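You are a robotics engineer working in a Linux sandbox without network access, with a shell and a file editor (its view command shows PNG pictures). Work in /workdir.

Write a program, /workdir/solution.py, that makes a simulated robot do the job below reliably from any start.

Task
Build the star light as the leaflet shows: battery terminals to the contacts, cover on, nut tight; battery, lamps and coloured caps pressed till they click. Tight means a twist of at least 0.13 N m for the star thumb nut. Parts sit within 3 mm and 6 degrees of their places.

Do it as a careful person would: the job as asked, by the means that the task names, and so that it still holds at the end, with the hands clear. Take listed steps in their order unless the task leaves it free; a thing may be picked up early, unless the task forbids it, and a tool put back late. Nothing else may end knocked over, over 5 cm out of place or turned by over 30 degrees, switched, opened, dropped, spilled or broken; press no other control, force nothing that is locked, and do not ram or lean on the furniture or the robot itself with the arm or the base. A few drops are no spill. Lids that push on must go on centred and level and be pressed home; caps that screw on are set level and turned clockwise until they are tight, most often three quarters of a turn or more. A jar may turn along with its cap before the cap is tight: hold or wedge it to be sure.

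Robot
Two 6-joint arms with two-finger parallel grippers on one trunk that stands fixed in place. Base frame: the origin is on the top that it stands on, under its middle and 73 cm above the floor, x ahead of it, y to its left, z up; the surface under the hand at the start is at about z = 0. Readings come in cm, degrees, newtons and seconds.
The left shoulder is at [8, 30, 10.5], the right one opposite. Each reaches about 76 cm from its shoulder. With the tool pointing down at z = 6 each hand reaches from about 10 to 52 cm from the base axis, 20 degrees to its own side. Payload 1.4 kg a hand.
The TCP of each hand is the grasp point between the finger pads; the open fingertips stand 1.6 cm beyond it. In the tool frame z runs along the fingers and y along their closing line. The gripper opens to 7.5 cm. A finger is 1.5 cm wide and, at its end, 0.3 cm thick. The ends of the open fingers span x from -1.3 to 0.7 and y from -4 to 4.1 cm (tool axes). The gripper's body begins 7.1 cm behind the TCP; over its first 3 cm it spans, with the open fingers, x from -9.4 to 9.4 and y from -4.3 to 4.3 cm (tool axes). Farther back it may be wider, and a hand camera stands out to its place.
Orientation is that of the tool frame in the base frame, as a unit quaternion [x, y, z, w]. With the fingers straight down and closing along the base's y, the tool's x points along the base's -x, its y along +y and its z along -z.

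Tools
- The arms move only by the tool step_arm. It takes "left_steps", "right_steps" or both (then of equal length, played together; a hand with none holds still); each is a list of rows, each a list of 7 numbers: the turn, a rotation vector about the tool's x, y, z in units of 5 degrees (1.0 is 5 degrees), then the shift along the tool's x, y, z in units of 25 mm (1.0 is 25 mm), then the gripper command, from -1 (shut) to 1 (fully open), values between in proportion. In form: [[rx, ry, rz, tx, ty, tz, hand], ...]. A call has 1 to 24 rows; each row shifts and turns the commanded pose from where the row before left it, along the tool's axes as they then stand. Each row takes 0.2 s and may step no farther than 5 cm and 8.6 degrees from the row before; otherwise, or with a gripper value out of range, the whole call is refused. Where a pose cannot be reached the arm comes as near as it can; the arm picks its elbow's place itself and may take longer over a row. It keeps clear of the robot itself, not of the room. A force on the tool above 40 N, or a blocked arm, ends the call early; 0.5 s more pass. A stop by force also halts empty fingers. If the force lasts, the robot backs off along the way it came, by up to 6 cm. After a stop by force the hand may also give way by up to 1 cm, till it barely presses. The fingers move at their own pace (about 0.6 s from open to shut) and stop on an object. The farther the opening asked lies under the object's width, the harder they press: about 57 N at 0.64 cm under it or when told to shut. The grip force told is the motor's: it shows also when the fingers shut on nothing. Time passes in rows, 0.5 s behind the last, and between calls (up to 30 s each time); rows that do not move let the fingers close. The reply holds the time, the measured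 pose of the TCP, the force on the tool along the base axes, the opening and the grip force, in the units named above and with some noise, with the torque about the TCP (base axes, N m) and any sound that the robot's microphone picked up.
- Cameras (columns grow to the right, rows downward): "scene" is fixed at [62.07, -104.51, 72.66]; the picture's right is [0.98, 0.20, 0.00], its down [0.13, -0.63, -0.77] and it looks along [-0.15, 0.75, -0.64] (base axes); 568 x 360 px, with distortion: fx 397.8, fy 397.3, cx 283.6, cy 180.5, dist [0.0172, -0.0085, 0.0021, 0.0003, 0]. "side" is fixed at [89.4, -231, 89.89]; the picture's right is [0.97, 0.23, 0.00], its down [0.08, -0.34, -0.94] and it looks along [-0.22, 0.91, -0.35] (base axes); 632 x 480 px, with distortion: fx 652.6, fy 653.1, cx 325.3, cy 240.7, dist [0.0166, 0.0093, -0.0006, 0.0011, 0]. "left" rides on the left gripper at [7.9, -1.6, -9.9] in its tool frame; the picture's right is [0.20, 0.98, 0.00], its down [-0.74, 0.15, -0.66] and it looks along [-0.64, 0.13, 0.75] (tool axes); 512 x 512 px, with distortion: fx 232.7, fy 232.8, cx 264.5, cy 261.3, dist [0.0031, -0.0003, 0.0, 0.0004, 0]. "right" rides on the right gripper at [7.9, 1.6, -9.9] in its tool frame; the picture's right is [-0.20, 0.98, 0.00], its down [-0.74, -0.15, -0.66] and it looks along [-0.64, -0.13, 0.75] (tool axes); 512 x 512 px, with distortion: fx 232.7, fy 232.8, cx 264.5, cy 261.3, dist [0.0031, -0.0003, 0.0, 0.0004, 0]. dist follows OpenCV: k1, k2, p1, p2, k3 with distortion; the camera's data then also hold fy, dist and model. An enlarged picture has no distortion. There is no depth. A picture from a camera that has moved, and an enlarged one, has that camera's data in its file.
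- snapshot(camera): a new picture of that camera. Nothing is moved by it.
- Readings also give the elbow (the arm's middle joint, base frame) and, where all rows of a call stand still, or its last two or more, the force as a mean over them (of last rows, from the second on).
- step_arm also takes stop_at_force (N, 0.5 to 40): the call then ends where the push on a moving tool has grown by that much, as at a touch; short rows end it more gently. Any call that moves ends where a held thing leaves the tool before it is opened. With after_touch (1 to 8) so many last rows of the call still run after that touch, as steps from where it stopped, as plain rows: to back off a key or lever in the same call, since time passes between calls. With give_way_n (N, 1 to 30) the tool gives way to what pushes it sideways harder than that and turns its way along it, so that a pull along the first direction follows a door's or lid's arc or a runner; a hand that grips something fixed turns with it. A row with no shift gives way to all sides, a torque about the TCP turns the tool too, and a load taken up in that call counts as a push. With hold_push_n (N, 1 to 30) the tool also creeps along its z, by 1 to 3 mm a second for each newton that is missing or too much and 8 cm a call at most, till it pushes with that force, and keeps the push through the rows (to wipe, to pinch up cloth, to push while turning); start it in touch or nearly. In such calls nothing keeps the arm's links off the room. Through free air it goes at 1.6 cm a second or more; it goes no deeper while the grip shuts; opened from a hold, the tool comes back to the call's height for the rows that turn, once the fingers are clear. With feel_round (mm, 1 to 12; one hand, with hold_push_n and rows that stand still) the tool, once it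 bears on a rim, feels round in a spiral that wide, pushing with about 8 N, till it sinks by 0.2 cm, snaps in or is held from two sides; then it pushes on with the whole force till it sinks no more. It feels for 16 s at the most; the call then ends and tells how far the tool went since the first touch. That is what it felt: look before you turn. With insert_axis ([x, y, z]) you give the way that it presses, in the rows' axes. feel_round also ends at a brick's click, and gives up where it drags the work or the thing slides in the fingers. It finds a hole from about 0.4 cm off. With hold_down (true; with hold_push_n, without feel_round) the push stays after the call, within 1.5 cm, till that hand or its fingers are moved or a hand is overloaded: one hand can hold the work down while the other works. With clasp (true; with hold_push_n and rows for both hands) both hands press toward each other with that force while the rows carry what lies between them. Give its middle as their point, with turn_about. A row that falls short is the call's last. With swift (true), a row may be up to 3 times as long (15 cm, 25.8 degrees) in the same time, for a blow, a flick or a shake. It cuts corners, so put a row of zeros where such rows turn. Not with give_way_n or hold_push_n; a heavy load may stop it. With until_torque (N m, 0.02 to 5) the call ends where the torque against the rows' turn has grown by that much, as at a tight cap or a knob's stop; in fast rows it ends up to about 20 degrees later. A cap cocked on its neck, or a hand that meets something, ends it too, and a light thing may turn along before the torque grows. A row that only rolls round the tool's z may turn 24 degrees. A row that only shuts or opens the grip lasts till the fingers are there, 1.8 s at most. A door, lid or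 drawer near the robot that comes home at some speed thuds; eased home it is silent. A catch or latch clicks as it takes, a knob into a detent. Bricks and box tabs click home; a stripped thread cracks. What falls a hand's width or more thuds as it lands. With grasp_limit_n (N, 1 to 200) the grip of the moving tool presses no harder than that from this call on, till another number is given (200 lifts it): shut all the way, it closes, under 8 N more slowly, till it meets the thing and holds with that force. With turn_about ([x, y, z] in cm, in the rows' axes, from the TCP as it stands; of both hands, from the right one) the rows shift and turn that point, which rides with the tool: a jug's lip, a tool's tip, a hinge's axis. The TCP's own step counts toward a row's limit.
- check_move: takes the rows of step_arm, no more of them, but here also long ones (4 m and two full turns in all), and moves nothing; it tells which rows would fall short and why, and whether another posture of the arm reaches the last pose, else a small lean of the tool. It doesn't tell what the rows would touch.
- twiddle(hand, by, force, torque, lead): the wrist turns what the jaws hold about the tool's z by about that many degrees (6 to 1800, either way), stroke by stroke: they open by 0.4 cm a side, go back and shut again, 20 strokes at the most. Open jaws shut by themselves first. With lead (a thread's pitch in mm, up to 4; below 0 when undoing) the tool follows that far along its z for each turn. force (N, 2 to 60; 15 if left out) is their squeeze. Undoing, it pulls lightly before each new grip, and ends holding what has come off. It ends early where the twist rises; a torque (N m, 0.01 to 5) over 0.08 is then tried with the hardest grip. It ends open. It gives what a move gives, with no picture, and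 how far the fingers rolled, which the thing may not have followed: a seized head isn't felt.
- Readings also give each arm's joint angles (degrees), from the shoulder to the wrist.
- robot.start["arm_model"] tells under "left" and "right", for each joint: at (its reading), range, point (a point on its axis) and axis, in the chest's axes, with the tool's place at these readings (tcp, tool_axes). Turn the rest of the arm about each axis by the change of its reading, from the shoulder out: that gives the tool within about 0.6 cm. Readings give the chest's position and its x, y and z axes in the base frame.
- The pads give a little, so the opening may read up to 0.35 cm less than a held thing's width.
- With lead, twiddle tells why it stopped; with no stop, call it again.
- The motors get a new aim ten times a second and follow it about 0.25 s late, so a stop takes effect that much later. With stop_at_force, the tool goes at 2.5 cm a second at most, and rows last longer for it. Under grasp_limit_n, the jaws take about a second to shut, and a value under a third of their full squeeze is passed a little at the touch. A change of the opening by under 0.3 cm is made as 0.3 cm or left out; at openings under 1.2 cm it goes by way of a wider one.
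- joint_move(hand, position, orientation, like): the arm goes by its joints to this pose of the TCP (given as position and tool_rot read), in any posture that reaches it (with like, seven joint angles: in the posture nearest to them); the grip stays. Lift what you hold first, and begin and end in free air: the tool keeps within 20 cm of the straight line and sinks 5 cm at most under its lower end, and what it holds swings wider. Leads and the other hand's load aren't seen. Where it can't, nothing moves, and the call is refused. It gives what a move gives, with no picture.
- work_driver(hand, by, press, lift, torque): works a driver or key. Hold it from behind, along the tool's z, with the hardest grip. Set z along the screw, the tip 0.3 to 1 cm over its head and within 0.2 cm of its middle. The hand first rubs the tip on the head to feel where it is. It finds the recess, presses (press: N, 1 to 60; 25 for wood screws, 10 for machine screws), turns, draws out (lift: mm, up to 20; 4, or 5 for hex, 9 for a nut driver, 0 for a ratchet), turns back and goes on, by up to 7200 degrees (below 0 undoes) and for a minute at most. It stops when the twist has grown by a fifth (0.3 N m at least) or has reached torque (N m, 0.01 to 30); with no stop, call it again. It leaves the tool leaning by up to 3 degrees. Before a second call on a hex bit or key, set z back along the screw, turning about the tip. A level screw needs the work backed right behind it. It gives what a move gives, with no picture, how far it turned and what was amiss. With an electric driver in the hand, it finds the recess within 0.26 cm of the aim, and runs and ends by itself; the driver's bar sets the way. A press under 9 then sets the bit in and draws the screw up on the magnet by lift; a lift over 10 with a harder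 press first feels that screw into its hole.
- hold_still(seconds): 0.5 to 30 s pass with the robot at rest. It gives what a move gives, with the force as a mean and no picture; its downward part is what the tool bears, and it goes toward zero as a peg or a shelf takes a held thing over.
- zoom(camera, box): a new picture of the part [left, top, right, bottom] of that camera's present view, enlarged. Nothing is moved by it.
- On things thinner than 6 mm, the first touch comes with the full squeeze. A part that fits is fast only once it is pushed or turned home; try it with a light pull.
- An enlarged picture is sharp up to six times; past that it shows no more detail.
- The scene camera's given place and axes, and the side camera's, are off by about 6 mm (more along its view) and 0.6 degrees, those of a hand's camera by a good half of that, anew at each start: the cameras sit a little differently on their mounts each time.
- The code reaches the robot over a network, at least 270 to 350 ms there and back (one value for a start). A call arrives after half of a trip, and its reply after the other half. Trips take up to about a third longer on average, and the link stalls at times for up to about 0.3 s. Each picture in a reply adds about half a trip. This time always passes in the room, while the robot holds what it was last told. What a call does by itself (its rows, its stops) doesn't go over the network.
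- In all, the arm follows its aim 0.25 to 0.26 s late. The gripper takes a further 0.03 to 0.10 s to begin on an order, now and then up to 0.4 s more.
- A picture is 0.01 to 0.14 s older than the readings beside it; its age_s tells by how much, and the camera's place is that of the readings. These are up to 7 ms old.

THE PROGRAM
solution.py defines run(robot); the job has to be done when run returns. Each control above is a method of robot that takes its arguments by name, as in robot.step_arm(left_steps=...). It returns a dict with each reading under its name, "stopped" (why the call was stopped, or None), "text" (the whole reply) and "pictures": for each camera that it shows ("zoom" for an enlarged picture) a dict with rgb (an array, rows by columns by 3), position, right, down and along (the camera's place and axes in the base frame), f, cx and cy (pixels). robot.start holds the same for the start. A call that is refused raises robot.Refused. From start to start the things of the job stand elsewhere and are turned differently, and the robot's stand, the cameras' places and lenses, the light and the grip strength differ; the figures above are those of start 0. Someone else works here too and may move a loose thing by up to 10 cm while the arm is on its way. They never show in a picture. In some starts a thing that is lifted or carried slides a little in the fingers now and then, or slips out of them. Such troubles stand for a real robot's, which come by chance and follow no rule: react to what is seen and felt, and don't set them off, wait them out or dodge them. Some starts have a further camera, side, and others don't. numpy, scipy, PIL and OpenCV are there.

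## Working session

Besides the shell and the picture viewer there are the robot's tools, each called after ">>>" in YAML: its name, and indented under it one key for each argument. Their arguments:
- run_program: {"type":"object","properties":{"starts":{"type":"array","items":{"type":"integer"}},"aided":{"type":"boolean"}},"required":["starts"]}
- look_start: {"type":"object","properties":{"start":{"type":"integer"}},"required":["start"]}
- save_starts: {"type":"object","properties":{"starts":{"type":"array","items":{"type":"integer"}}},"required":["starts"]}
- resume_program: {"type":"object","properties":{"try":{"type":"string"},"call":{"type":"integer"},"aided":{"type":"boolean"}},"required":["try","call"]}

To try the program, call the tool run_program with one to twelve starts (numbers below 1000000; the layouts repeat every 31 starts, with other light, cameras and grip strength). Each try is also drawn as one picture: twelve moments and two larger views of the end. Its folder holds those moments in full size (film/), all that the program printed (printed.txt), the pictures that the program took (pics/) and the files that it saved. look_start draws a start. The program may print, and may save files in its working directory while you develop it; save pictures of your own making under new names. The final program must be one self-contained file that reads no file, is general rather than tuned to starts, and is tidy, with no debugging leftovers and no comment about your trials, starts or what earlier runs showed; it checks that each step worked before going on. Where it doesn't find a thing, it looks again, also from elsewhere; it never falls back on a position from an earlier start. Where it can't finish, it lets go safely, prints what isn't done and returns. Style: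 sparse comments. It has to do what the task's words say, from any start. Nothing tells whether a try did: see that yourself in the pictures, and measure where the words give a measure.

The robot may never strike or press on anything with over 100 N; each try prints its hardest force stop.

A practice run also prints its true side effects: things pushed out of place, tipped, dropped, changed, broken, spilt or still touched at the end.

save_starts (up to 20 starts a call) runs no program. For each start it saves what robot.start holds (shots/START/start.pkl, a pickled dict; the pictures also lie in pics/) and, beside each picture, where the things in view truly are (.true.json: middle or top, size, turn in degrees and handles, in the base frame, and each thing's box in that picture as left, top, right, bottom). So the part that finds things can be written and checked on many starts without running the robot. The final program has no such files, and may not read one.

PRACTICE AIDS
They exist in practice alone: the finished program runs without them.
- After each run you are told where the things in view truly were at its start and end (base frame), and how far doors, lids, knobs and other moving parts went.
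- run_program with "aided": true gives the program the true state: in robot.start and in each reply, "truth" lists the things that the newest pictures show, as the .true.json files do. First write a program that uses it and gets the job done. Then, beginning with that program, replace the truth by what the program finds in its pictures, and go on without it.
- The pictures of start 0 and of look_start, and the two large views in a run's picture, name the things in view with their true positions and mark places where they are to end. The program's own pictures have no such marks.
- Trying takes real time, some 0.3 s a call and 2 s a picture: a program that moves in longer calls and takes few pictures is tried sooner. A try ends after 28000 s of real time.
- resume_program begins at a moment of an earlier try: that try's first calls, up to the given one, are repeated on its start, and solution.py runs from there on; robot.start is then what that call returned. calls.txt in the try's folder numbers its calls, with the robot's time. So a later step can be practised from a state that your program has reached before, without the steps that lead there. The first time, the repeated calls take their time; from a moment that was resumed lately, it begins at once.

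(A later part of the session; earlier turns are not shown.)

```bash
cd /workdir && cat src/a_geometry.py src/e_arm.py
```

```text
"""Builds the star light: battery, cover, nut, lamps, caps. Units: cm, degrees, newtons."""
import os

for _name in ("OMP_NUM_THREADS", "OPENBLAS_NUM_THREADS"):
    os.environ.setdefault(_name, "1")

import copy
import itertools
from functools import cached_property

import cv2
import numpy as np
from scipy.ndimage import gaussian_filter1d
from scipy.optimize import least_squares
from scipy.spatial import ConvexHull
from scipy.spatial.transform import Rotation

DEG = np.pi / 180
X, Y, Z = np.eye(3)


# ---------------------------------------------------------------- geometry

def rot(axis, angle):
    vec = np.asarray(axis, float) * np.asarray(angle, float)[..., None] * DEG
    size, K = np.linalg.norm(vec, axis=-1)[..., None, None], np.cross(np.eye(3), vec[..., None, :])
    return np.eye(3) + np.sinc(size / np.pi) * K + 0.5 * np.sinc(size / (2 * np.pi)) ** 2 * (K @ K)


def pose(R=np.eye(3), p=(0, 0, 0)):
    R, p = np.asarray(R, float), np.asarray(p, float)
    T = np.zeros(np.broadcast_shapes(R.shape[:-2], p.shape[:-1]) + (4, 4))
    T[..., :3, :3], T[..., :3, 3], T[..., 3, 3] = R, p, 1
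    return T


def shift(x=0.0, y=0.0, z=0.0):
    return pose(p=(x, y, z))


def inv(T):
    R = np.swapaxes(T[..., :3, :3], -1, -2)
    return pose(R, -(R @ T[..., :3, 3:])[..., 0])


def apply(T, points):
    points = np.asarray(points, float)
    if points.ndim == 1:
        return T[..., :3, :3] @ points + T[..., :3, 3]
    return points @ np.swapaxes(T[..., :3, :3], -1, -2) + T[..., None, :3, 3]


def twist(x):
    return pose(rot(x[3:6], 1.0), x[:3])


def untwist(T):
    turn = Rotation.from_matrix(T[..., :3, :3].reshape(-1, 3, 3)).as_rotvec() / DEG
    return np.concatenate([T[..., :3, 3], turn.reshape(T.shape[:-2] + (3,))], -1)


def unit(v):
    v = np.asarray(v, float)
    return v / np.maximum(np.linalg.norm(v, axis=-1, keepdims=True), 1e-9)


def norm(v):
    return np.linalg.norm(v, axis=-1)


def angle_between(a, b):
    return np.arccos(np.clip((unit(a) * unit(b)).sum(-1), -1, 1)) / DEG


def heading(v):
    return np.arctan2(v[..., 1], v[..., 0]) / DEG


def swing(a, b):
    """The shortest rotation that takes direction a to direction b."""
    return rot(unit(np.cross(a, b)), angle_between(a, b))


def blend(A, B, t):
    turn = untwist(inv(A) @ B)[3:]
    t = np.asarray(t, float)
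    return pose(A[:3, :3] @ rot(turn, t), A[:3, 3] + t[..., None] * (B[:3, 3] - A[:3, 3]))


def grid(*axes):
    return np.array(list(itertools.product(*axes)), float).T


# -------------------------------------------------------------- kinematics

UPPER, FORE, BEND, WRIST = 26.4, 25.224, 13.76, 7.4
TOOL = np.array([4.4, 0, 16.63])
LOW = np.array([-140, -85, 17, -86, 18, -115.0])
HIGH = np.array([165, 112, 170, 86, 162, 115.0])


def forward(base, q):
    """Tool pose, and the places of elbow, wrist pitch joint, wrist motor and wrist centre."""
    q = np.moveaxis(np.asarray(q, float), -1, 0)
    A = rot(Z, q[0])
    elbow = base + 2 * A[..., 0] + UPPER * (A @ rot(Y, q[1]))[..., 2]
    pitch = elbow + FORE * (A @ rot(Y, q[1] + q[2] - BEND))[..., 2]
    B = A @ rot(Y, q[1] + q[2] + q[3])
    centre = pitch + WRIST * B[..., 2]
    R = B @ rot(X, q[4] - 90) @ rot(Z, q[5])
    return pose(R, centre + R @ TOOL), np.stack([elbow, pitch, centre - 5.5 * B[..., 0], centre], -2)


def inverse(base, T, stretch=False):
    """Joint angles of a tool pose; out of reach they are NaN, or with `stretch` the nearest."""
    R = T[..., :3, :3]
    w = T[..., :3, 3] - R @ TOOL - base
    yaw = heading(w)
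    M = rot(Z, -yaw) @ R
    pitch = np.arctan2(M[..., 0, 2], M[..., 2, 2]) / DEG % 360
    M = rot(Y, -pitch) @ M
    side = np.arctan2(-M[..., 1, 2], M[..., 2, 2]) / DEG
    roll = heading((rot(X, -side) @ M)[..., 0])
    r = np.hypot(w[..., 0], w[..., 1]) - 2 - WRIST * np.sin(pitch * DEG)
    h = w[..., 2] - WRIST * np.cos(pitch * DEG)
    c = (r * r + h * h - UPPER ** 2 - FORE ** 2) / (2 * UPPER * FORE)
    bend = np.arccos(np.clip(c, -1, 1) if stretch else np.where(np.abs(c) <= 1, c, np.nan))
    shoulder = (np.arctan2(r, h) - np.arctan2(FORE * np.sin(bend), UPPER + FORE * np.cos(bend))) / DEG
    elbow = bend / DEG + BEND
    return np.stack([yaw, shoulder, elbow, pitch - shoulder - elbow, side + 90, roll], -1)


def leeway(q):
    return np.nan_to_num(np.minimum(q - LOW, HIGH - q).min(-1), nan=-99.0)


def bent(q, flex):
    """True joint angles from the motors': an offset each, and a sag with the hand's lever about the joint."""
    upper, fore, pitch, side = (a * DEG for a in (q[..., 1], q[..., 1] + q[..., 2] - BEND, q[..., 1:4].sum(-1),
                                                  q[..., 4] - 90))
    hand = (WRIST + 4 * np.cos(side)) * np.sin(pitch)
    elbow = FORE * np.sin(fore) + hand
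    levers = 0 * hand, UPPER * np.sin(upper) + elbow - 35, elbow - 28, hand, 4 * np.sin(side) * np.cos(pitch), 0 * hand
    return q + flex[0] + flex[1] * np.stack(levers, -1)
# --------------------------------------------------------------------- arm

FULL_OPEN, GIVE = 7.5, 0.027
PADS, TIPS = 1.1 * Z, 1.6 * Z


class Arm:
    """One arm. Its poses and joint angles are the true ones, in the kit's frame, as far as calibrated."""

    def __init__(self, robot, side):
        self.robot, self.side, self.reply = robot, side, robot.start
        self.base = np.array([6, 30 if side == "left" else -30, 10.5])
        self.told_mount = inv(self.told) @ camera_pose(robot.start["pictures"][side])
        self.kit, self.mount, self.flex = np.eye(4), self.told_mount, np.zeros((2, 6))
        self.opening, self.heard, self.gain = self.width, "", np.ones(3)

    def reading(self, name):
        return np.array(self.reply[f"{self.side}_{name}"], float)

    @property
    def told(self):
        return pose(Rotation.from_quat(self.reading("tool_rot")).as_matrix(), self.reading("position"))

    @property
    def width(self):
        return float(self.reading("grip_width"))

    @property
    def q(self):
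        return self.true_joints(self.told)

    @property
    def T(self):
        return self.tool(self.q)

    def true_joints(self, told):
        return bent(inverse(self.base, told, stretch=True), self.flex)

    def motor_joints(self, q):
        guess = 2 * q - bent(q, self.flex)
        return guess + q - bent(guess, self.flex)

    def tool(self, q):
        return inv(self.kit) @ forward(self.base, q)[0]

    def links(self, q):
        return apply(inv(self.kit), forward(self.base, q)[1])

    def joints(self, T, stretch=False):
        return inverse(self.base, self.kit @ T, stretch)

    def leeway(self, q):
        """Degrees to the nearest joint's end; the wrist's distance from the mast counts alike."""
        from_mast = np.nan_to_num(norm(forward(self.base, q)[1][..., 1:, :2]).min(-1))
        return np.minimum(leeway(2 * q - bent(q, self.flex)), 4 * (from_mast - 9.7))

    def line(self, A, B):
        return self.joints(blend(A, B, np.linspace(0, 1, int(norm(B[:3, 3] - A[:3, 3]) / 0.5) + 3)), True)

    def raised(self, T, height, up=Z):
        """Postures from a pose upwards, the tool leaning outwards as far as the joints need it."""
        across = rot(Z, self.joints(T, True)[0] - heading(self.kit[:3, 0])) @ Y
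        heights = np.linspace(0, height, int(height / 0.5) + 2)
        q = self.joints(pose(rot(across, -np.arange(50.0)) @ T[:3, :3], T[:3, 3] + heights[:, None, None] * up), True)
        slack = np.minimum(self.leeway(q), min(self.leeway(q[0, 0]), 0.5) - 0.05)
        return q[np.arange(len(q)), slack.round(2).argmax(1)]

    def call(self, control, **arguments):
        reply = getattr(self.robot, control)(**arguments)
        self.heard += str(reply.get("heard", ""))
        return reply

    def send(self, steps, **options):
        """Plays steps (shift and turn in the tool's axes); returns why they were stopped, if they were."""
        grip = float(np.clip(2 * self.opening / FULL_OPEN - 1, -1, 1))
        rows = [[*map(float, np.r_[step[3:] / 5, step[:3] / 2.5]), grip] for step in np.asarray(steps, float)]
        for first in range(0, len(rows), 24):
            self.reply = self.call("step_arm", **{f"{self.side}_steps": rows[first:first + 24]}, **options)
            if stopped := self.reply.get("stopped"):
                return stopped
        return None

    def follow(self, path, speed=4.4, **options):
        """Follows a path of joint angles from where the arm is, easing in and out; speed in cm a row."""
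        path = self.motor_joints(np.vstack([self.q, path]))
        poses = forward(self.base, path)[0]
        steps = untwist(inv(poses[:-1]) @ poses[1:])
        time = np.r_[0, np.cumsum(np.maximum(norm(steps[:, :3]) / speed, norm(steps[:, 3:]) / 7.8) + 1e-6)]
        n = int(np.ceil(time[-1] + min(time[-1], 1.7)))
        pace = np.minimum(np.minimum(np.arange(1, n + 1), np.arange(n, 0, -1)) / 2.5, 1)
        marks = np.r_[0, np.cumsum(pace)] / pace.sum() * time[-1]
        poses = forward(self.base, np.array([np.interp(marks, time, a) for a in path.T]).T)[0]
        return self.send(untwist(inv(poses[:-1]) @ poses[1:]), **options)

    def go(self, T, speed=2.0, **options):
        return self.follow(self.line(self.T, T)[1:], speed, **options)

    def aim(self, T, point, **options):
        """Takes a point of the tool to where it is at the pose T; a turn within the wrist's play is left out."""
        now = self.T
        if norm(untwist(inv(now) @ T)[3:]) < 1.3:
            T = pose(now[:3, :3], apply(T, point) - now[:3, :3] @ point)
        return self.go(T, **options)

    def miss(self, T, point):
        return apply(self.T, point) - apply(T, point)

    def set_opening(self, opening, **options):
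        self.opening = opening
        return self.send(np.zeros((1, 6)), **options)

    def push(self, force, rows=6, **options):
        """Presses straight down, however the tool is tilted."""
        down = [float(c) for c in -self.T[2, :3]]
        return self.send(np.zeros((rows, 6)), hold_push_n=force, insert_axis=down, **options)

    def height_over(self, T, point):
        """How far a point of the tool stands above its place at the pose T, allowing for the arm's give."""
        return self.miss(T, point)[2] + GIVE * max(self.reading("ft_force")[2], 0)

    def view(self, picture):
        view = View(picture, self.gain)
        view.told = view.T @ inv(self.told_mount)
        tool = self.tool(self.true_joints(view.told))
        view.T, view.hand = tool @ self.mount, [Body(hand_solids(self.width), tool)]
        return view

    def snapshot(self):
        return self.view(self.call("snapshot", camera=self.side)["pictures"][self.side])

    def zoom(self, point, span):
        """An enlarged picture of about `span` cm round a point."""
        whole = self.robot.start["pictures"][self.side]
        local = apply(inv(self.T @ self.mount), point)
        size, depth = np.array(whole["rgb"].shape[1::-1]), max(local[2], 1.0)
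        half = np.clip(whole["f"] * span / depth / 2, size.min() / 12, size.min() / 2)
        middle = np.clip(local[:2] / depth * whole["f"] + (whole["cx"], whole["cy"]), half, size - half)
        corners = [int(c) for c in np.r_[middle - half, middle - half] + np.array([0, 0, 2, 2]) * int(half)]
        return self.view(self.call("zoom", camera=self.side, box=corners)["pictures"]["zoom"])


class Calibration:
    """Finds the joints' offsets and sag, the camera's mount and the kit's pose from pictures of kit and fingers."""

    SAG = np.array([0, 0.01, 0.011, 0.036, 0.04, 0])
    SPREAD = np.r_[1.5, 1, 1.5, 2.5, 2.5, 2, SAG / 2 + 1e-4, [0.5] * 3, [0.4] * 3, 3, 3, 0.5, 0.6, 0.6, 3]
    NOISE = np.array([0.06] * 3 + [0.13] * 3)

    def __init__(self, arm, kit):
        self.arm, self.sights, self.tips, self.mat, self.x = arm, [], [], [], np.zeros(24)
        self.first = arm.kit = pose(rot(Z, heading(kit[:3, 0])), (*kit[:2, 3], 0))

    def add(self, view, others=()):
        """Learns from a picture if it shows enough of the kit, and corrects that picture's pose."""
        if len(self.sights) < 3:
            sigma, reaches = [1, 1, 1, 3, 3, 3], (60, 40, 24, 12, 6, 4, 3)
        else:
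            sigma, reaches = [0.25] * 3 + [0.5] * 3, (12, 6, 4, 3)
        fit = Fit(KIT, [view], list(others), sigma, view.T, reaches)
        if fit.support < 0.45 or fit.count < 120:
            return False
        cover = np.linalg.inv(fit.information + 1e-3 * np.eye(6)) + np.diag(self.NOISE ** 2)
        told = inverse(self.arm.base, view.told, stretch=True)
        self.sights.append((told, inv(fit.T) @ view.T, np.linalg.cholesky(np.linalg.inv(cover))))
        view.move(inv(fit.T))
        self.add_fingers(view)
        self.x = least_squares(self.errors, self.x, loss="soft_l1", f_scale=2).x
        self.arm.flex, self.arm.mount, self.arm.kit = self.unpack(self.x)
        if len(self.sights) <= 6:
            self.mat.extend(mat_colours(view) / self.arm.gain)
            self.arm.gain = MAT / np.median(self.mat, axis=0) if len(self.mat) > 50 else self.arm.gain
        return True

    def add_fingers(self, view):
        fingers, bare = Body(fingertip_solids(self.arm.width), view.hand[0].T), copy.copy(view)
        bare.hand = []
        fit = Fit(fingers, [bare], [KIT], [0.4] * 3 + [1e-3] * 3, view.T, (12, 6, 4, 3), step=2)
        log('fingers', round(fit.support, 2), fit.count, apply(inv(view.T) @ fit.T, TIPS))  #DBG
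        if fit.support > 0.4:
            self.tips.append(unit(apply(inv(view.T) @ fit.T, TIPS)))

    def unpack(self, x):
        x = x * self.SPREAD
        return (x[:6], self.SAG + x[6:12]), self.arm.told_mount @ twist(x[12:18]), self.first @ twist(x[18:])

    def errors(self, x):
        flex, mount, kit = self.unpack(x)
        told, seen, weights = (np.array(column) for column in zip(*self.sights))
        errors = untwist(inv(forward(self.arm.base, bent(told, flex))[0] @ mount) @ kit @ seen)
        tips = (unit(apply(inv(mount), TIPS)) - np.median(self.tips, axis=0)) / (0.002, 0.005, 1) if self.tips else []
        return np.r_[np.einsum("ni,nij->nj", errors, weights).ravel(), tips, x]
```

```bash
cd /workdir && cat src/f_parts.py src/g_bench.py src/h_plan.py
```

```text
# ------------------------------------------------------------------- parts

class Kind:
    """A sort of part: shape, main colours, and the ways it can lie, each with the turnings-over it then needs."""

    def __init__(self, name, solids, colours, rests, squeeze, is_round=True):
        self.name, self.shape, self.colours, self.is_round = name, Body(solids), colours, is_round
        self.rests, self.squeeze = [(rot(axis, angle), turns) for axis, angle, turns in rests], squeeze
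        self.spins = pose(rot(Z, np.arange(0, 360, 10))) if is_round else np.eye(4)[None]
        self.skin = np.vstack([skin(solid.points, 0.5) for solid in solids])
        self.radius = norm(self.shape.points).max()
        self.grips, self.widths, self.grip_costs = np.zeros((0, 4, 4)), np.zeros(0), np.zeros(0)

    def add_grips(self, closings, depths, heights=(None,), cost=0.0):
        """Tool poses, in the part's frame, that close along a direction.

        The pads meet it `depth` beyond the TCP, at a height on its z or else where it is widest.
        """
        for closing, (i, height), (j, depth) in itertools.product(closings, enumerate(heights), enumerate(depths)):
            extent = self.shape.points @ closing
            touched = [self.shape.points[np.abs(extent - end) < 0.02].mean(0) for end in (extent.min(), extent.max())]
            middle = np.mean(touched, 0) if height is None else height * Z
            angles = np.r_[0:360:15, 130, 140, 220, 230] if cost == 0 else np.r_[0:360:15]
            angles = angles[:1] if self.is_round and abs(closing[2]) > 0.99 else angles
            frame = swing(Y, closing) if closing[1] > -0.99 else rot(Z, 180)
            self.grips = np.vstack([self.grips, pose(frame @ rot(Y, angles), middle) @ shift(z=-depth)])
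            self.widths = np.r_[self.widths, np.full(len(angles), np.ptp(extent))]
            self.grip_costs = np.r_[self.grip_costs, np.full(len(angles), cost + 0.4 * i + 0.8 * j)]
        return self

    def add_places(self, points, tip, hover, entry, inside):
        """Its places on the star and the point of it that leads.

        Then heights over a place: to line up at, where it may first meet a rim, and under which it has gone in.
        """
        self.places, self.tip = [shift(*point) for point in points], np.array(tip, float)
        self.hover, self.entry, self.inside = hover, entry, inside
        return self

    def lying(self, R, xy, ground):
        """The pose in which the part, turned so, comes to bear on the ground."""
        points = self.skin @ R.T + (*xy, 0)
        return pose(R, (*xy, (lookup(ground, points) - points[:, 2]).max()))


def askew(directions, axes, angle):
    return [rot(axis, sign * angle) @ d for d in directions for axis in axes for sign in (1, -1)]


LAMP = (Kind("lamp", lamp_solids(), [COLLAR, CREAM], [(Y, 90, 0)], 25)
        .add_grips([Y], [1.15, 1.35], [0.1]).add_grips([Z, -Z], [1.1, 1.3], cost=4)
        .add_grips(askew([Y], [X], 15), [1.15], [0], 4).add_grips(askew([Y], [X], 30), [1.15], [0], 8)
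        .add_grips(askew([Z, -Z], [X], 22), [1.15], cost=7)
        .add_places([(*polar(SOCKET_RING, a), SOCKET_TOP + 0.51) for a in SOCKETS.values()], -1.4 * Z, 2.2, 1.0, 0.7))
NUT = (Kind("nut", nut_solids(), [BRASS, (245, 230, 125), (140, 100, 30)], [(Y, 0, 0), (Y, 90, 1)], 25)
       .add_grips([Y], [1.15, 1.4]).add_grips([Z, -Z], [0.8], cost=3).add_grips(askew([Y], [X], 15), [1.4], cost=5)
       .add_places([(STUD_X, 0, FLOOR + 3.0)], -0.7 * Z, 2.1, 0.9, 0.7))
BATTERY = (Kind("battery", battery_solids(), [NAVY, (100, 145, 190)], [(X, 0, 0), (X, 90, 1), (X, -90, 1)], 35, False)
           .add_grips([Y, -Y], [1.5, 1.7], [0]).add_grips([X, -X, Z, -Z], [1.2], cost=2)
           .add_grips(askew([Y, -Y], [X, Z], 18), [1.3], cost=5)
           .add_places([(-0.93, 0, FLOOR + 0.86)], -0.8 * Z, 1.7, 0.5, 0.45))
COVER = (Kind("cover", cover_solids(), [TEAL], [(X, 0, 0)], 25, False)
         .add_grips([Y, -Y], [1.3, 1.8]).add_grips(askew([Y, -Y], [X, Z], 18), [1.3], cost=5)
         .add_grips(askew([Y, -Y], [X], 32), [1.3], cost=8)
         .add_places([(0, 0, FLOOR + 1.15)], (STUD_X, 0, 1), 3.7, 1.1, 0.45))
CAPS = {name: Kind(f"{name} cap", cap_solids(colour), [colour], [(Y, 90, 0), (Y, 0, 0), (Y, 180, 1)], 20)
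        .add_grips([Y], [0.5, 1.1], [0.1, -0.7, -1.4]).add_grips([Z, -Z], [-0.4], cost=5)
        .add_grips(askew([Y], [X], 15), [0.7], [-0.4], 4).add_grips(askew([Y], [X], 30), [0.5], [-0.4], 8)
        .add_grips(askew([Y], [X], 46) + askew([Y], [X], 60) + askew([Y], [X], 73), [0.7], cost=5)
        .add_places([(*polar(SOCKET_RING, SOCKETS[name]), FLOOR + 2.26)], -2.2 * Z, 3.8, 1.2, 0.8)
        for name, colour in CAP_COLOURS.items()}


class Part:
    def __init__(self, kind):
        self.kind, self.body, self.in_hand, self.last_seen = kind, None, None, None
        self.place, self.fitted, self.searched, self.failures, self.bad_grips = None, False, False, 0, []

    def put(self, T):
        flip = rot(X, 180 * (self.kind is NUT and T[2, 2] < 0))
        self.body, self.last_seen, self.searched = self.kind.shape.at(T @ pose(flip)), T[:3, 3], False


def terrain(ground, xy, radius):
    """The usual height under a disc, and the way downhill if there is a step in it."""
    a = np.arange(40) * 2.4
    around = radius * np.sqrt(np.arange(40) / 39)[:, None] * np.c_[np.cos(a), np.sin(a)]
    heights = lookup(ground, xy + around)
    downhill = unit(np.r_[(heights.mean() - heights) @ around, 0]) if np.ptp(heights) > 0.3 else None
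    return float(np.median(heights)), downhill


def is_level(ground, kind, T):
    return terrain(ground, T[:2, 3], kind.radius)[1] is None


def rated(fit, kind, views, others):
    agreement = np.mean([likeness(kind.shape.at(fit.T), view, others)[1] for view in views] or 0)
    fit.kind, fit.merit = kind, (fit.support * agreement) ** 0.5
    return fit


def refit(kind, T, views, others, ground, reaches=(12, 6, 4, 3), spread=0.5, turn=12.0, scale=22, height=0.04):
    """Fits a part that lies on the ground near the pose T."""
    views = [crop for view in views if (crop := view.crop(T[:3, 3], 2 * kind.radius + 5, scale))]
    height, lean = (height, 0.7) if is_level(ground, kind, T) else (0.2, min(turn, 10.0))
    fit = Fit(kind.shape.at(T), views, others, [spread, spread, height, lean, lean, turn],
              reaches=reaches, slack=0.06, step=4)
    return rated(fit, kind, views, others)


def identify(kind, view, point, others, ground):
    """The best of all ways in which a part may lie where the view shows a point."""
    scale, pixel, fits = 31 / kind.radius ** 0.8, view.project(point), []
    level, downhill = terrain(ground, point[:2], kind.radius + 0.3)
    leans = [np.eye(3)] if downhill is None else rot(np.cross(Z, downhill), np.array([0, 20, 48]))
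    for (rest, _), lean in itertools.product(kind.rests, leans):
        for yaw in [0] if kind.is_round and abs(rest[2, 2]) > 0.9 else range(0, 360, 30):
            R = lean @ rot(Z, yaw) @ rest
            low = level - (kind.skin @ R[2]).min()
            T = kind.lying(R, view.onto(pixel, low)[0, :2], ground)
            T[:3, 3] = view.onto(pixel, min(T[2, 3], low + 0.5))[0]
            fits.append(refit(kind, T, [view], others, ground, (20, 10, 5, 3), 0.25 * kind.radius + 0.2, 15, scale))
    fits.sort(key=lambda fit: -fit.merit)
    return max((refit(kind, fit.T, [view], others, ground, (10, 5, 4, 3), 0.2, 6, 1.5 * scale) for fit in fits[:6]),
               key=lambda fit: fit.merit)


def candidates(view, kinds, others, ground):
    """Patches of the parts' colours that nothing known accounts for: kind and place, likeliest first."""
    coarse = grid(*(np.arange(1.5, n, 4) for n in view.size[::-1])).T[:, ::-1]
    expected = cast([KEEP_OUT] + others + view.hand, view.T[:3, 3], view.rays(coarse))[1]

    def where(*colours):
        mask = np.any([(expected == colour).all(1) for colour in colours], 0).reshape(-1, (view.size[0] + 2) // 4)
        return cv2.resize(mask.astype(np.uint8), tuple(view.size), interpolation=cv2.INTER_NEAREST)

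    def grown(mask):
        return cv2.dilate(mask, np.ones((7, 7))).astype(bool)

    smooth = cv2.GaussianBlur(view.rgb, (0, 0), 1)
    tones, table, found = tone(smooth), where(MAT, WOOD, WHITE, GREY) & ~grown(where(GOLD)), []
    as_ground = np.min([misfit(tones, colour, 0.7, 1.2) for colour in (MAT, WOOD, (165, 135, 85), BLACK, WHITE)], 0)
    for kind in kinds:
        off = np.min([misfit(tones, colour, 0.85, 1.3) for colour in kind.colours], 0)
        if kind is LAMP:
            palest = smooth.min(-1)
            pale = cv2.morphologyEx(palest, cv2.MORPH_TOPHAT, np.ones((31, 31)))
            beside_dark = cv2.erode(smooth[..., 0], np.ones((21, 21))) < 175
            mask = (pale > 25) & (palest > 140) & (off < 0.04) & beside_dark & ~grown(where(WHITE, GREY))
            yellow = (smooth[..., 0] + smooth[..., 1]) / 2 - smooth[..., 2]
            on_star = where(WHITE, GREY).astype(bool)
            if on_star.any():
                mask |= on_star & (yellow > np.median(yellow[on_star]) + 16) & (off < 0.04)
            off = 0.1 - pale / 1000
        else:
            mask = off < np.minimum(as_ground, 0.08)
        mask = cv2.morphologyEx(mask.astype(np.uint8) & table, cv2.MORPH_OPEN, np.ones((3, 3)))
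        count, labels, stats, middles = cv2.connectedComponentsWithStats(mask)
        for k in range(1, count):
            point = view.onto(middles[k], BOARD_TOP + kind.radius / 2)[0]
            size = np.log(stats[k, cv2.CC_STAT_AREA] / view.scale(point) ** 2 / (1.3 * kind.radius ** 2))
            longest = stats[k, 2:4].max() / view.scale(point)
            if size > -1.8 and longest < 4 * kind.radius and view.scale(point) > 3.5 and lookup(ground, point) < 5:
                found.append((abs(size) + 30 * off[labels == k].mean() + 3 * (kind is LAMP), kind, point))
    return [entry[1:] for entry in sorted(found, key=lambda entry: entry[0])]
# --------------------------------------------------------- moving and looking

class Trouble(Exception):
    """A step did not go as planned."""


def wrist_turns(azimuth, tilts, sides, rolls):
    """Tool orientations as the wrist makes them: tilted outwards, sideways, and rolled."""
    tilt, side, roll = grid(tilts, sides, rolls)
    return rot(Z, azimuth) @ rot(Y, 180 - tilt) @ rot(X, side) @ rot(Z, roll)


def effort(q, other):
    return (np.abs(q - other) * (1.5, 1.5, 1, 1, 1, 0.8)).max(-1)


class Bench:
    """The working arm and what it knows of the table."""

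    def __init__(self, robot):
        self.robot, self.arm = robot, Arm(robot, "right")
        self.parts = [Part(kind) for kind in (BATTERY, COVER, NUT, *[LAMP] * 5, *CAPS.values())]
        self.star, self.ground = STAR, np.zeros(CELLS, np.float32)
        self.sag, self.empty_spots = 0.0, []
        self.held = self.calibration = self.perches = self.lookouts = self.stand = None

    def bodies(self, without=None):
        return [part.body for part in self.parts if part.body and part is not without and part is not self.held]

    def scenery(self, without=None):
        return [self.star, BOARD, self.stand] + self.bodies(without)

    def space(self, without=None):
        return Space(self.ground, self.bodies(without))

    def azimuth(self, point):
        return heading(point - apply(inv(self.arm.kit), self.arm.base))

    def clear(self, q, space, margin):
        """Which of these postures keep the margin, with the load, from all that stands about."""
        arm, good = self.arm, self.arm.leeway(q) > -2.5
        T = arm.tool(q[good])
        rooms = space.hand_rooms(T, max(arm.opening, arm.width), 0, margin)
        free = (np.minimum(*rooms) > margin) & (space.link_room(arm.links(q[good])) > 0)
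        if self.held:
            free &= space.room(apply(T @ self.held.in_hand, self.held.kind.skin), margin) > margin
        good[good] = free
        return good

    def route(self, T):
        """Up, across and down, as low as is safe."""
        space, up, down = self.space(), self.arm.raised(self.arm.T, 18), self.arm.raised(T, 18)

        def across(a, b):
            return np.linspace(a, b, int(effort(a, b) / 1.5) + 2)

        for margin in (1.5, 0.6):
            first = [int(self.clear(path, space, margin).argmax()) for path in (up, down)]
            for extra in (0, 3, 6, 10, 16, 24, 36):
                a, b = up[:first[0] + extra + 1], down[:first[1] + extra + 1]
                if self.clear(middle := across(a[-1], b[-1]), space, margin).all():
                    return np.vstack([a, middle, b[::-1]])
            for via in self.perches[np.argsort(effort(self.perches, up[-1]) + effort(self.perches, down[-1]))[:40]]:
                if self.clear(middle := np.vstack([across(up[-1], via), across(via, down[-1])]), space, margin).all():
                    return np.vstack([up, middle, down[::-1]])
        raise Trouble("no free way")

    def travel(self, T):
        if stopped := self.arm.follow(self.route(T)):
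            raise Trouble(f"stopped on the way: {stopped}")

    def viewpoints(self, target, distances, steep=50):
        """Free postures from which the hand's camera has the target above the fingers."""
        arm = self.arm
        R = wrist_turns(self.azimuth(target), range(0, 61, 15), range(-48, 49, 16), range(-105, 106, 30))
        ray = arm.mount[:3, :3] @ unit((0, -0.35, 1))
        R = R[(R @ ray)[:, 2] < -np.sin(steep * DEG)]
        q = arm.joints(np.vstack([pose(R, target - R @ (arm.mount[:3, 3] + d * ray)) for d in distances]))
        q = q[arm.leeway(q) > 3]
        return q[self.clear(q, self.space(), 3.0)]

    def in_sight(self, q, points):
        """For each posture and point, the pixels to a cm at which the camera sees it, or 0."""
        local = apply(inv(self.arm.tool(q) @ self.arm.mount), points)
        u, v = (local[..., k] / np.maximum(local[..., 2], 1e-3) for k in (0, 1))
        free = (np.abs(u) < 0.95) & (v > -1) & (v < -0.15) & (local[..., 2] > 5)
        return free * self.robot.start["pictures"][self.arm.side]["f"] / np.maximum(norm(local), 1)

    def park_other_arm(self):
        arm = Arm(self.robot, "left")
        lifted = arm.raised(arm.T, 11)
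        arm.follow(np.vstack([lifted, np.linspace(lifted[-1], (40, 0, 80, 70, 90, 0), 30)]))

    def first_sight_of_kit(self):
        """The kit's rough pose, from a fixed camera or else from the hand's."""
        arm, fixed = self.arm, [name for name in ("scene", "side") if name in self.robot.start["pictures"]]
        T, support = find_kit(View(self.robot.start["pictures"]["scene"]))
        if support > 0.45:
            return T
        arm.follow(arm.raised(arm.T, 11))
        for q in ((-65, -10, 85, 75, 90, 0), (-20, -10, 70, 80, 50, 100), (15, 0, 65, 80, 50, 100)):
            arm.follow(np.linspace(arm.q, q, 30))
            for name in fixed + [arm.side]:
                T, support = find_kit(View(self.robot.snapshot(camera=name)["pictures"][name]))
                if support > 0.45:
                    return T
        raise Trouble("the star was not found")

    def lay_ground(self):
        self.ground[:], self.stand = 0, STAND.at(inv(self.arm.kit))
        for body in (self.star, BOARD, KEEP_OUT, self.stand):
            stamp(self.ground, body)

    def calibrate(self):
        arm = self.arm
        self.calibration = Calibration(arm, self.first_sight_of_kit())
        self.lay_ground()
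        choices = self.perches = self.viewpoints(FLOOR * Z, (27, 34), steep=48)
        taken = []
        for _ in range(12):
            novelty = np.min([norm(choices - q) for q in taken], 0) if taken else 0
            q = choices[np.argmax(novelty - 0.6 * effort(choices, arm.q))]
            self.travel(arm.tool(q))
            taken.append(q)
            self.calibration.add(arm.snapshot())
            if len(self.calibration.sights) >= 6:
                return self.lay_ground()
        raise Trouble("the star was not seen well enough")
# ---------------------------------------------------------------- planning

# Room left beside the part and round the fingers, and what a tight fit costs.
CLEARANCES = ((1.6, 0.6, 0.0), (1.0, 0.4, 1.0), (0.7, 0.2, 3.0), (0.45, 0.0, 7.0))
STAGES = [(-19, -5), (19, -5), (-22, -10), (22, -10), (0, -12), (-25, -3), (26, -3), (-22, 3), (23, 3), (-28, -9),
          (-16, -2), (16, -2), (0, -22), (-8, -21), (8, -21), (16, -21)]


def way_up(T):
    """Upwards, as nearly as the fingers can slide off a part."""
    return unit(Z - T[..., 2:3, 1] * T[..., :3, 1])


def levelled(kind, P):
    """A round part's pose, spun so that its y lies level."""
    return P @ pose(rot(Z, np.arctan2(P[2, 1], P[2, 0]) / DEG)) if kind.is_round and abs(P[2, 2]) < 0.97 else P


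class Choice:
    """For each of some grips on a part at the pose P: the best tool pose, its cost and the opening it allows."""

    def __init__(self, arm, space, kind, P, wanted=None, grips=None, widths=None, roll=None):
        grips, widths = (kind.grips, kind.widths) if grips is None else (grips, widths)
        T = levelled(kind, P) @ kind.spins @ grips[:, None]
        cost, extra = np.full(T.shape[:2], np.inf), np.zeros(T.shape[:2])
        possible = (T[..., 2, 2] < -0.4) & (np.abs(T[..., 2, 1]) < 0.66)
        at = np.argwhere(possible if wanted is None else possible & wanted[:, None])
        q = arm.joints(T[tuple(at.T)])
        leeway = arm.leeway(q)
        at, q, leeway = (a[leeway > 1.5] for a in (at, q, leeway))
        at, q, leeway = (a[space.link_room(arm.links(q)) > 0] for a in (at, q, leeway))
        poses = T[tuple(at.T)]
        base = 6 * np.abs(poses[:, 2, 1]) + 1.5 * (1 + poses[:, 2, 2]) + (np.maximum(18 - leeway, 0) / 9) ** 2
        base += effort(q, arm.q) / 300 if roll is None else np.abs(q[:, 5] - roll) / 10
        for opening, margin, price in CLEARANCES[::-1]:
            body_room, finger_room = space.hand_rooms(poses, widths[at[:, 0]], opening, margin)
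            free = (body_room > 0.1) & (finger_room > 0.1)
            at, poses, base = at[free], poses[free], base[free]
            cost[tuple(at.T)], extra[tuple(at.T)] = base + price + 3 * np.maximum(0.9 - body_room[free], 0), opening
        best = np.arange(len(grips)), cost.argmin(1)
        self.cost, self.T, self.opening = cost[best], T[best], np.minimum(widths + extra[best], FULL_OPEN)
```

```bash
cd /workdir && cat src/i_find.py src/j_handle.py
```

```text
# ----------------------------------------------------------- finding parts

SPOTS = np.c_[grid(np.arange(-52, 55, 3), np.arange(-33, 24, 3)).T, np.ones(36 * 19)]
SURE = 0.36


class Finder(Bench):
    """Keeps track of where the loose parts lie."""

    def loose(self):
        return [part for part in self.parts if part.body and part.place is None and part is not self.held]

    def missing(self):
        return [part for part in self.parts if not part.body and part is not self.held]

    def close_up(self, kind, point):
        return self.arm.zoom(point, 2 * kind.radius + 5)

    def confirm(self, part):
        """Takes a close look at a part where it was last seen; forgets it if it is gone.

        From a flat angle the look also shows by how much the arm is wrong about the table's height.
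        """
        kind, others, T = part.kind, self.scenery(part), part.body.T
        view = self.close_up(kind, part.body.p)
        flat, scale = unit(view.T[:3, 3] - part.body.p)[2] < 0.6, 40 / kind.radius ** 0.8
        stayed = refit(kind, T, [view], others, self.ground, (16, 8, 4, 3), 0.2, 2.5, scale, 0.25 if flat else 0.04)
        moved = stayed if stayed.merit > 0.75 else identify(kind, view, part.body.p, others, self.ground)
        fit, part.body = moved if moved.merit > max(stayed.merit + 0.08, SURE - 0.04) else stayed, None
        log('confirm', kind.name, round(stayed.merit, 2), round(moved.merit, 2), untwist(inv(T) @ fit.T), fit.T[:3, 3], fit.T[2, :3]); dump(view, 'confirm', [kind.shape.at(fit.T)], others, start=T, kind=kind.name)  #DBG
        if fit.merit < 0.22:
            return False
        seen = refit(kind, fit.T, [view], others, self.ground, (6, 4, 3), 0.1, 2, 1.4 * scale).T
        self.sag = seen[2, 3] - T[2, 3] if flat and fit is stayed else 0.0
        part.put(shift(z=-self.sag) @ seen)
        return True

    def examine(self, view, focus=None):
        """Checks the known parts against a picture, and looks closely at what may be a missing or moved one."""
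        seen = []
        for part in self.loose():
            others = self.scenery(part)
            if view.scale(part.body.p) > 5.5 and likeness(part.body, view, others)[0] > 0.75:
                fit = refit(part.kind, part.body.T, [view], others, self.ground, (10, 5, 3), 0.3, 8, 14)
                if fit.merit > SURE - 0.06 and norm(fit.T[:3, 3] - part.body.p) < 0.7 or self.confirm(part):
                    seen.append(part)
        found, tried = candidates(view, {part.kind for part in self.parts}, self.scenery(), self.ground), []
        for kind, point in found:
            wanted = any(part.kind is kind for part in self.missing()) or focus is not None and norm(point - focus) < 9
            known = any(norm((point - part.body.p)[:2]) < part.kind.radius for part in self.parts if part.body)
            if not wanted or known or sum(norm((point - spot)[:2]) < 1.5 for spot in self.empty_spots) > 1:
                continue
            if any(norm(point - other) < 1 for other in tried):
                continue
            if identify(kind, view, point, self.scenery(), self.ground).merit < 0.25:
                continue
            tried.append(point)
            close = self.close_up(kind, point)
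            fit = max((identify(rival, close, place, self.scenery(), self.ground) for rival, place in found
                       if norm(place - point) < 2.5), key=lambda fit: fit.merit)
            unseen = [part for part in self.missing() + self.loose() if part.kind is fit.kind and part not in seen]
            log('cand', kind.name, point, fit.kind.name, round(fit.merit, 2), len(unseen))  #DBG
            if unseen and fit.merit > SURE + 0.05 * (fit.kind is not LAMP):
                part = min(unseen, key=lambda part: norm(part.body.p - point) if part.body else 0)
                if not part.body or fit.merit > 0.55:
                    part.put(fit.T)
                    seen.append(part)
                    dump(close, 'found', [part.body], self.scenery(part))  #DBG

    def survey(self, enough, looks=16):
        """Looks round, from ever new places, until `enough` holds."""
        arm, times = self.arm, np.zeros(len(SPOTS))
        if self.lookouts is None:
            targets = [np.array([x, y, 1]) for x in (-34, -22, 0, 22, 36) for y in (-16, -4, 8, 16)]
            self.lookouts = np.vstack([self.viewpoints(target, (22, 27, 33), 42) for target in targets])
        choices = self.lookouts[::len(self.lookouts) // 1500 + 1]
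        sight = np.clip((self.in_sight(choices, SPOTS) - 5) / 2, 0, 1)
        steep = unit(apply(arm.tool(choices), arm.mount[:3, 3])[:, None] - SPOTS)[..., 2]
        sight *= np.clip((steep - 0.45) / 0.35, 0, 1)
        for _ in range(looks):
            if enough():
                return
            worth = sum(self.whereabouts(part) for part in self.missing()) * 0.25 ** times
            k = np.argmax(sight @ worth / (150 + effort(choices, arm.q)))
            self.travel(arm.tool(choices[k]))
            view = arm.snapshot()
            if self.star is STAR:
                self.calibration.add(view, self.bodies())
            log('survey', choices[k], [p.kind.name for p in self.missing()])  #DBG
            self.examine(view)
            times += sight[k]
            sight[effort(choices, choices[k]) < 20] = 0

    @staticmethod
    def whereabouts(part):
        """How likely a missing part is to lie at each spot."""
        if part.last_seen is not None:
            weight = 1 / (1 + (norm((SPOTS - part.last_seen)[:, :2]) / 9) ** 4)
        else:
            off_mat = norm(np.maximum(np.abs(SPOTS[:, :2] - (0, 1)) - (34, 16), 0))
            weight = np.where(np.abs(SPOTS[:, 0]) > 15, 1, 0.15) / (1 + (off_mat / 8) ** 3)
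        return weight / weight.sum()
# ---------------------------------------------------------- handling parts

SHORT, EMPTY = shift(z=0.3), 0.7


class Handler(Finder):
    """Takes parts up, turns them over and sets them down."""

    def final_grips(self, kind):
        """The grips in which a part can be fitted."""
        down = kind.grips[:, 2, 2]
        return (kind.grip_costs < 1.9) & (down < (-0.999 if kind in (BATTERY, COVER, NUT) else -0.5))

    def free_places(self, kind):
        return [place for place in kind.places if not any(part.place is place for part in self.parts)]

    def goal(self, place):
        """A pose just short of a place: the fingers have to be free that far."""
        return SHORT @ self.star.T @ place

    def cost_to_fit(self, kind, space):
        return np.min([Choice(self.arm, space, kind, self.goal(place), self.final_grips(kind)).cost
                       for place in self.free_places(kind)], 0)

    def stages(self, part, space):
        """Free places to set a part down on, the roomiest first."""
        spots = np.array(STAGES, float)
        level = lookup(self.ground, spots)
        room = [sum(space.room(np.r_[spot, z][None], radius) > -0.2 for radius in (2.6, 3.6, 5, 7))
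                for spot, z in zip(spots, level)]
        way = norm(spots - part.last_seen[:2])
        order = np.argsort(way / 20 + np.arange(len(spots)) / 10 + (level < 0.5) - room)
        return [spots[k] for k in order if room[k] >= 2]

    def plan(self, part):
        """The cost, tool pose and opening of the best grip, and whether the part can be fitted from it."""
        arm, kind, space = self.arm, part.kind, self.space(part)
        here = Choice(arm, space, kind, part.body.T)
        for R in part.bad_grips:
            here.cost += 4 * (norm(untwist(pose(R.T @ here.T[:, :3, :3]))[:, 3:]) < 28)
        direct = self.cost_to_fit(kind, space)
        detour = np.full(len(direct), np.inf)
        if (here.cost + kind.grip_costs + direct).min() > 5:
            bare, wanted = Space(self.ground, []), np.isfinite(here.cost)
            for (rest, turns), yaw in itertools.product(kind.rests, (0, 120, 240)):
                P = kind.lying(rot(Z, yaw) @ rest, STAGES[-1], self.ground)
                detour = np.minimum(detour, 6 + 12 * turns + np.minimum(Choice(arm, bare, kind, P, wanted).cost, 10) / 2)
        total = here.cost + kind.grip_costs + np.minimum(direct, detour)
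        k = np.argmin(total + np.nan_to_num(effort(arm.joints(here.T), arm.q)) / 50)
        return total[k], here.T[k], here.opening[k], kind.widths[k], direct[k] <= detour[k]

    def above(self, T, height):
        return self.arm.tool(self.arm.raised(T, height, way_up(T))[-1])

    def lower(self, T, point, heights=(2.2, 1.1, 0.5), within=0.07):
        """Comes down on a pose in steps, each of which corrects what the soft joints left."""
        arm, up = self.arm, way_up(T)
        for height in heights:
            if arm.aim(self.above(T, height), point, stop_at_force=15):
                return False
            log('  lower', height, arm.miss(T, point), untwist(inv(T) @ arm.T)[3:], arm.reading('ft_force'))  #DBG
        for _ in range(3):
            if norm(np.cross(arm.miss(T, point), up)) < within:
                break
            arm.aim(self.above(T, heights[-1]), point, stop_at_force=15)
            log('  lower+', arm.miss(T, point), untwist(inv(T) @ arm.T)[3:])  #DBG
        return True

    def lift(self, height):
        T = self.arm.T
        return self.arm.follow(self.arm.raised(T, height, way_up(T)), 2)

    def pick(self, part):
        """Takes a part up; tells whether it can be fitted in this grip."""
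        arm, kind = self.arm, part.kind
        cost, T, opening, width, direct = self.plan(part)
        change = np.full(6, np.inf)
        for _ in range(5):
            if not np.isfinite(cost):
                raise Trouble(f"no grip on the {kind.name}")
            arm.opening = min(opening + 1.5, FULL_OPEN)
            if norm(change[:3]) > 1.5 or norm(change[3:]) > 15:
                self.travel(self.above(T, max(6.8 - T[2, 3] - 1.6 * T[2, 2], 4)))
            if norm(change[:3]) < 2 and norm(change[3:]) < 45:
                break
            self.examine(arm.snapshot(), part.body.p)
            if not part.body or not self.confirm(part):
                part.bad_grips.append(T[:3, :3])
                raise Trouble(f"the {kind.name} has moved")
            before = T
            cost, T, opening, width, direct = self.plan(part)
            change = untwist(inv(before) @ T)
            log('plan', kind.name, round(cost, 1), 'open', opening, 'width', width, direct, 'tool z', T[:3, 2], 'y', T[:3, 1], change)  #DBG
        else:
            raise Trouble(f"no settled grip on the {kind.name}")
        part.bad_grips.append(T[:3, :3])
        self.grasp(part, T, opening, width, shift(z=self.sag))
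        part.body, part.bad_grips = None, []
        self.lift(4)
        return direct

    def grasp(self, part, T, opening, width, error):
        """Comes down round a part from just above it and closes the fingers; `error` is what the last look showed."""
        arm, kind, T, P = self.arm, part.kind, error @ T, error @ part.body.T
        arm.opening = opening
        for _ in range(3 if self.lower(T, PADS) else 0):
            if arm.aim(T, PADS, stop_at_force=12) or arm.miss(T, PADS)[2] < 0.12:
                break
        log('  at grip', arm.miss(T, PADS), untwist(inv(T) @ arm.T)[3:], arm.reading('ft_force'))  #DBG
        if arm.miss(T, PADS)[2] > 0.4:
            raise Trouble(f"the fingers met something above the {kind.name}")
        arm.set_opening(0, grasp_limit_n=kind.squeeze)
        part.in_hand = inv(arm.T) @ P
        part.in_hand[1, 3] = (inv(T) @ P)[1, 3]
        log('  closed', arm.width, width, arm.reading('grasp_force'), arm.miss(T, PADS))  #DBG
        if arm.width < EMPTY and part.place is None:
            self.empty_spots.append(part.body.p)
            part.body = None
        if not 1.0 < arm.width < width + 0.5:
            raise Trouble(f"the {kind.name} was not gripped")
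        self.held = part

    def check_grip(self):
        if self.arm.width < EMPTY:
            raise Trouble(f"the {self.held.kind.name} slipped out")

    def look_in_hand(self):
        """Measures how the held part sits in the fingers; a big slip is believed only where it shows clearly."""
        self.check_grip()
        arm, part = self.arm, self.held
        kind, others = part.kind, self.scenery()
        view = self.close_up(kind, apply(arm.T, part.in_hand[:3, 3]))
        tool = view.hand[0].T
        pads, start = tool @ pose(rot(Y, -36), PADS), tool @ part.in_hand

        def fitted(T, reaches, sigma, scale):
            crop = view.crop(T[:3, 3], 2 * kind.radius + 4, scale / kind.radius ** 0.7)
            return rated(Fit(kind.shape.at(T), [crop], others, sigma, pads, reaches, step=4), kind, [crop], others)

        firm = np.array([0.25, 0.06, 0.04 * kind.radius ** 0.5, 0.6, 1, 0.6])
        fit = fitted(start, (20, 10, 6, 4, 3), firm, 50)
        log('in hand', kind.name, round(fit.merit, 2), round(fit.support, 2), fit.move, 'at', (inv(tool) @ fit.T)[:3, 3], arm.width)  #DBG
        if fit.merit < 0.6:
            turns = [pads @ pose(rot(axis, angle)) @ inv(pads) @ start for axis in (X, Y, Z) for angle in (-25, 25)]
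            slipped = max((fitted(T, (24, 12, 6, 4, 3), [0.5, 0.1, 0.3, 7, 15, 7], 35) for T in [start] + turns),
                          key=lambda fit: fit.merit)
            slipped = fitted(slipped.T, (6, 4, 3), 2 * firm, 50)
            log('   or', round(slipped.merit, 2), round(slipped.support, 2), untwist(inv(pads) @ slipped.T @ inv(start) @ pads))  #DBG
            fit = slipped if slipped.merit > max(fit.merit + 0.17, 0.45) else fit
        dump(view, 'hand', [kind.shape.at(fit.T)], others, start=start)  #DBG
        if fit.support > 0.22:
            part.in_hand = inv(tool) @ fit.T

    def holding_at(self, P, space, roll=None):
        part = self.held
        return Choice(self.arm, space, part.kind, P, None, inv(part.in_hand)[None], np.array([self.arm.width]), roll)

    def set_down(self):
        """Lays the held part where the next grip on it is a good one."""
        self.check_grip()
        arm, part, space = self.arm, self.held, self.space()
        kind, options = part.kind, []
        anyhow = [(rot(X, 180) @ part.in_hand[:3, :3], 3)]
        onward = self.cost_to_fit(kind, space) + kind.grip_costs
        for rank, spot in enumerate(self.stages(part, space)[:6]):
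            for rest, turns in kind.rests + anyhow * (not options):
                for yaw in [0] if kind.is_round and abs(rest[2, 2]) > 0.9 else range(0, 360, 20):
                    P = kind.lying(rot(Z, yaw) @ rest, spot, self.ground)
                    here = self.holding_at(SHORT @ P, space)
                    if np.isfinite(here.cost[0]):
                        after = (Choice(arm, space, kind, P, np.isfinite(onward)).cost + onward).min()
                        options.append((here.cost[0] + min(after, 15) + 12 * turns + rank / 2, P, here))
            if options and min(option[0] for option in options) < 7 + rank:
                break
        if not options:
            raise Trouble(f"no place to set the {kind.name} down")
        cost, P, here = min(options, key=lambda option: option[0])
        log('set down', kind.name, round(cost, 1), P[:3, 3], P[2, :3], here.T[0][:3, 2])  #DBG
        T = inv(SHORT) @ here.T[0]
        self.travel(self.above(T, 2.5))
        self.lower(T, part.in_hand[:3, 3], (1.0,), 0.5)
        arm.aim(T, part.in_hand[:3, 3], stop_at_force=8)
        part.put(P)
        self.let_go(here.opening[0])

    def let_go(self, opening):
        self.arm.set_opening(min(opening, FULL_OPEN))
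        self.held = None
        self.lift(4.5)
```

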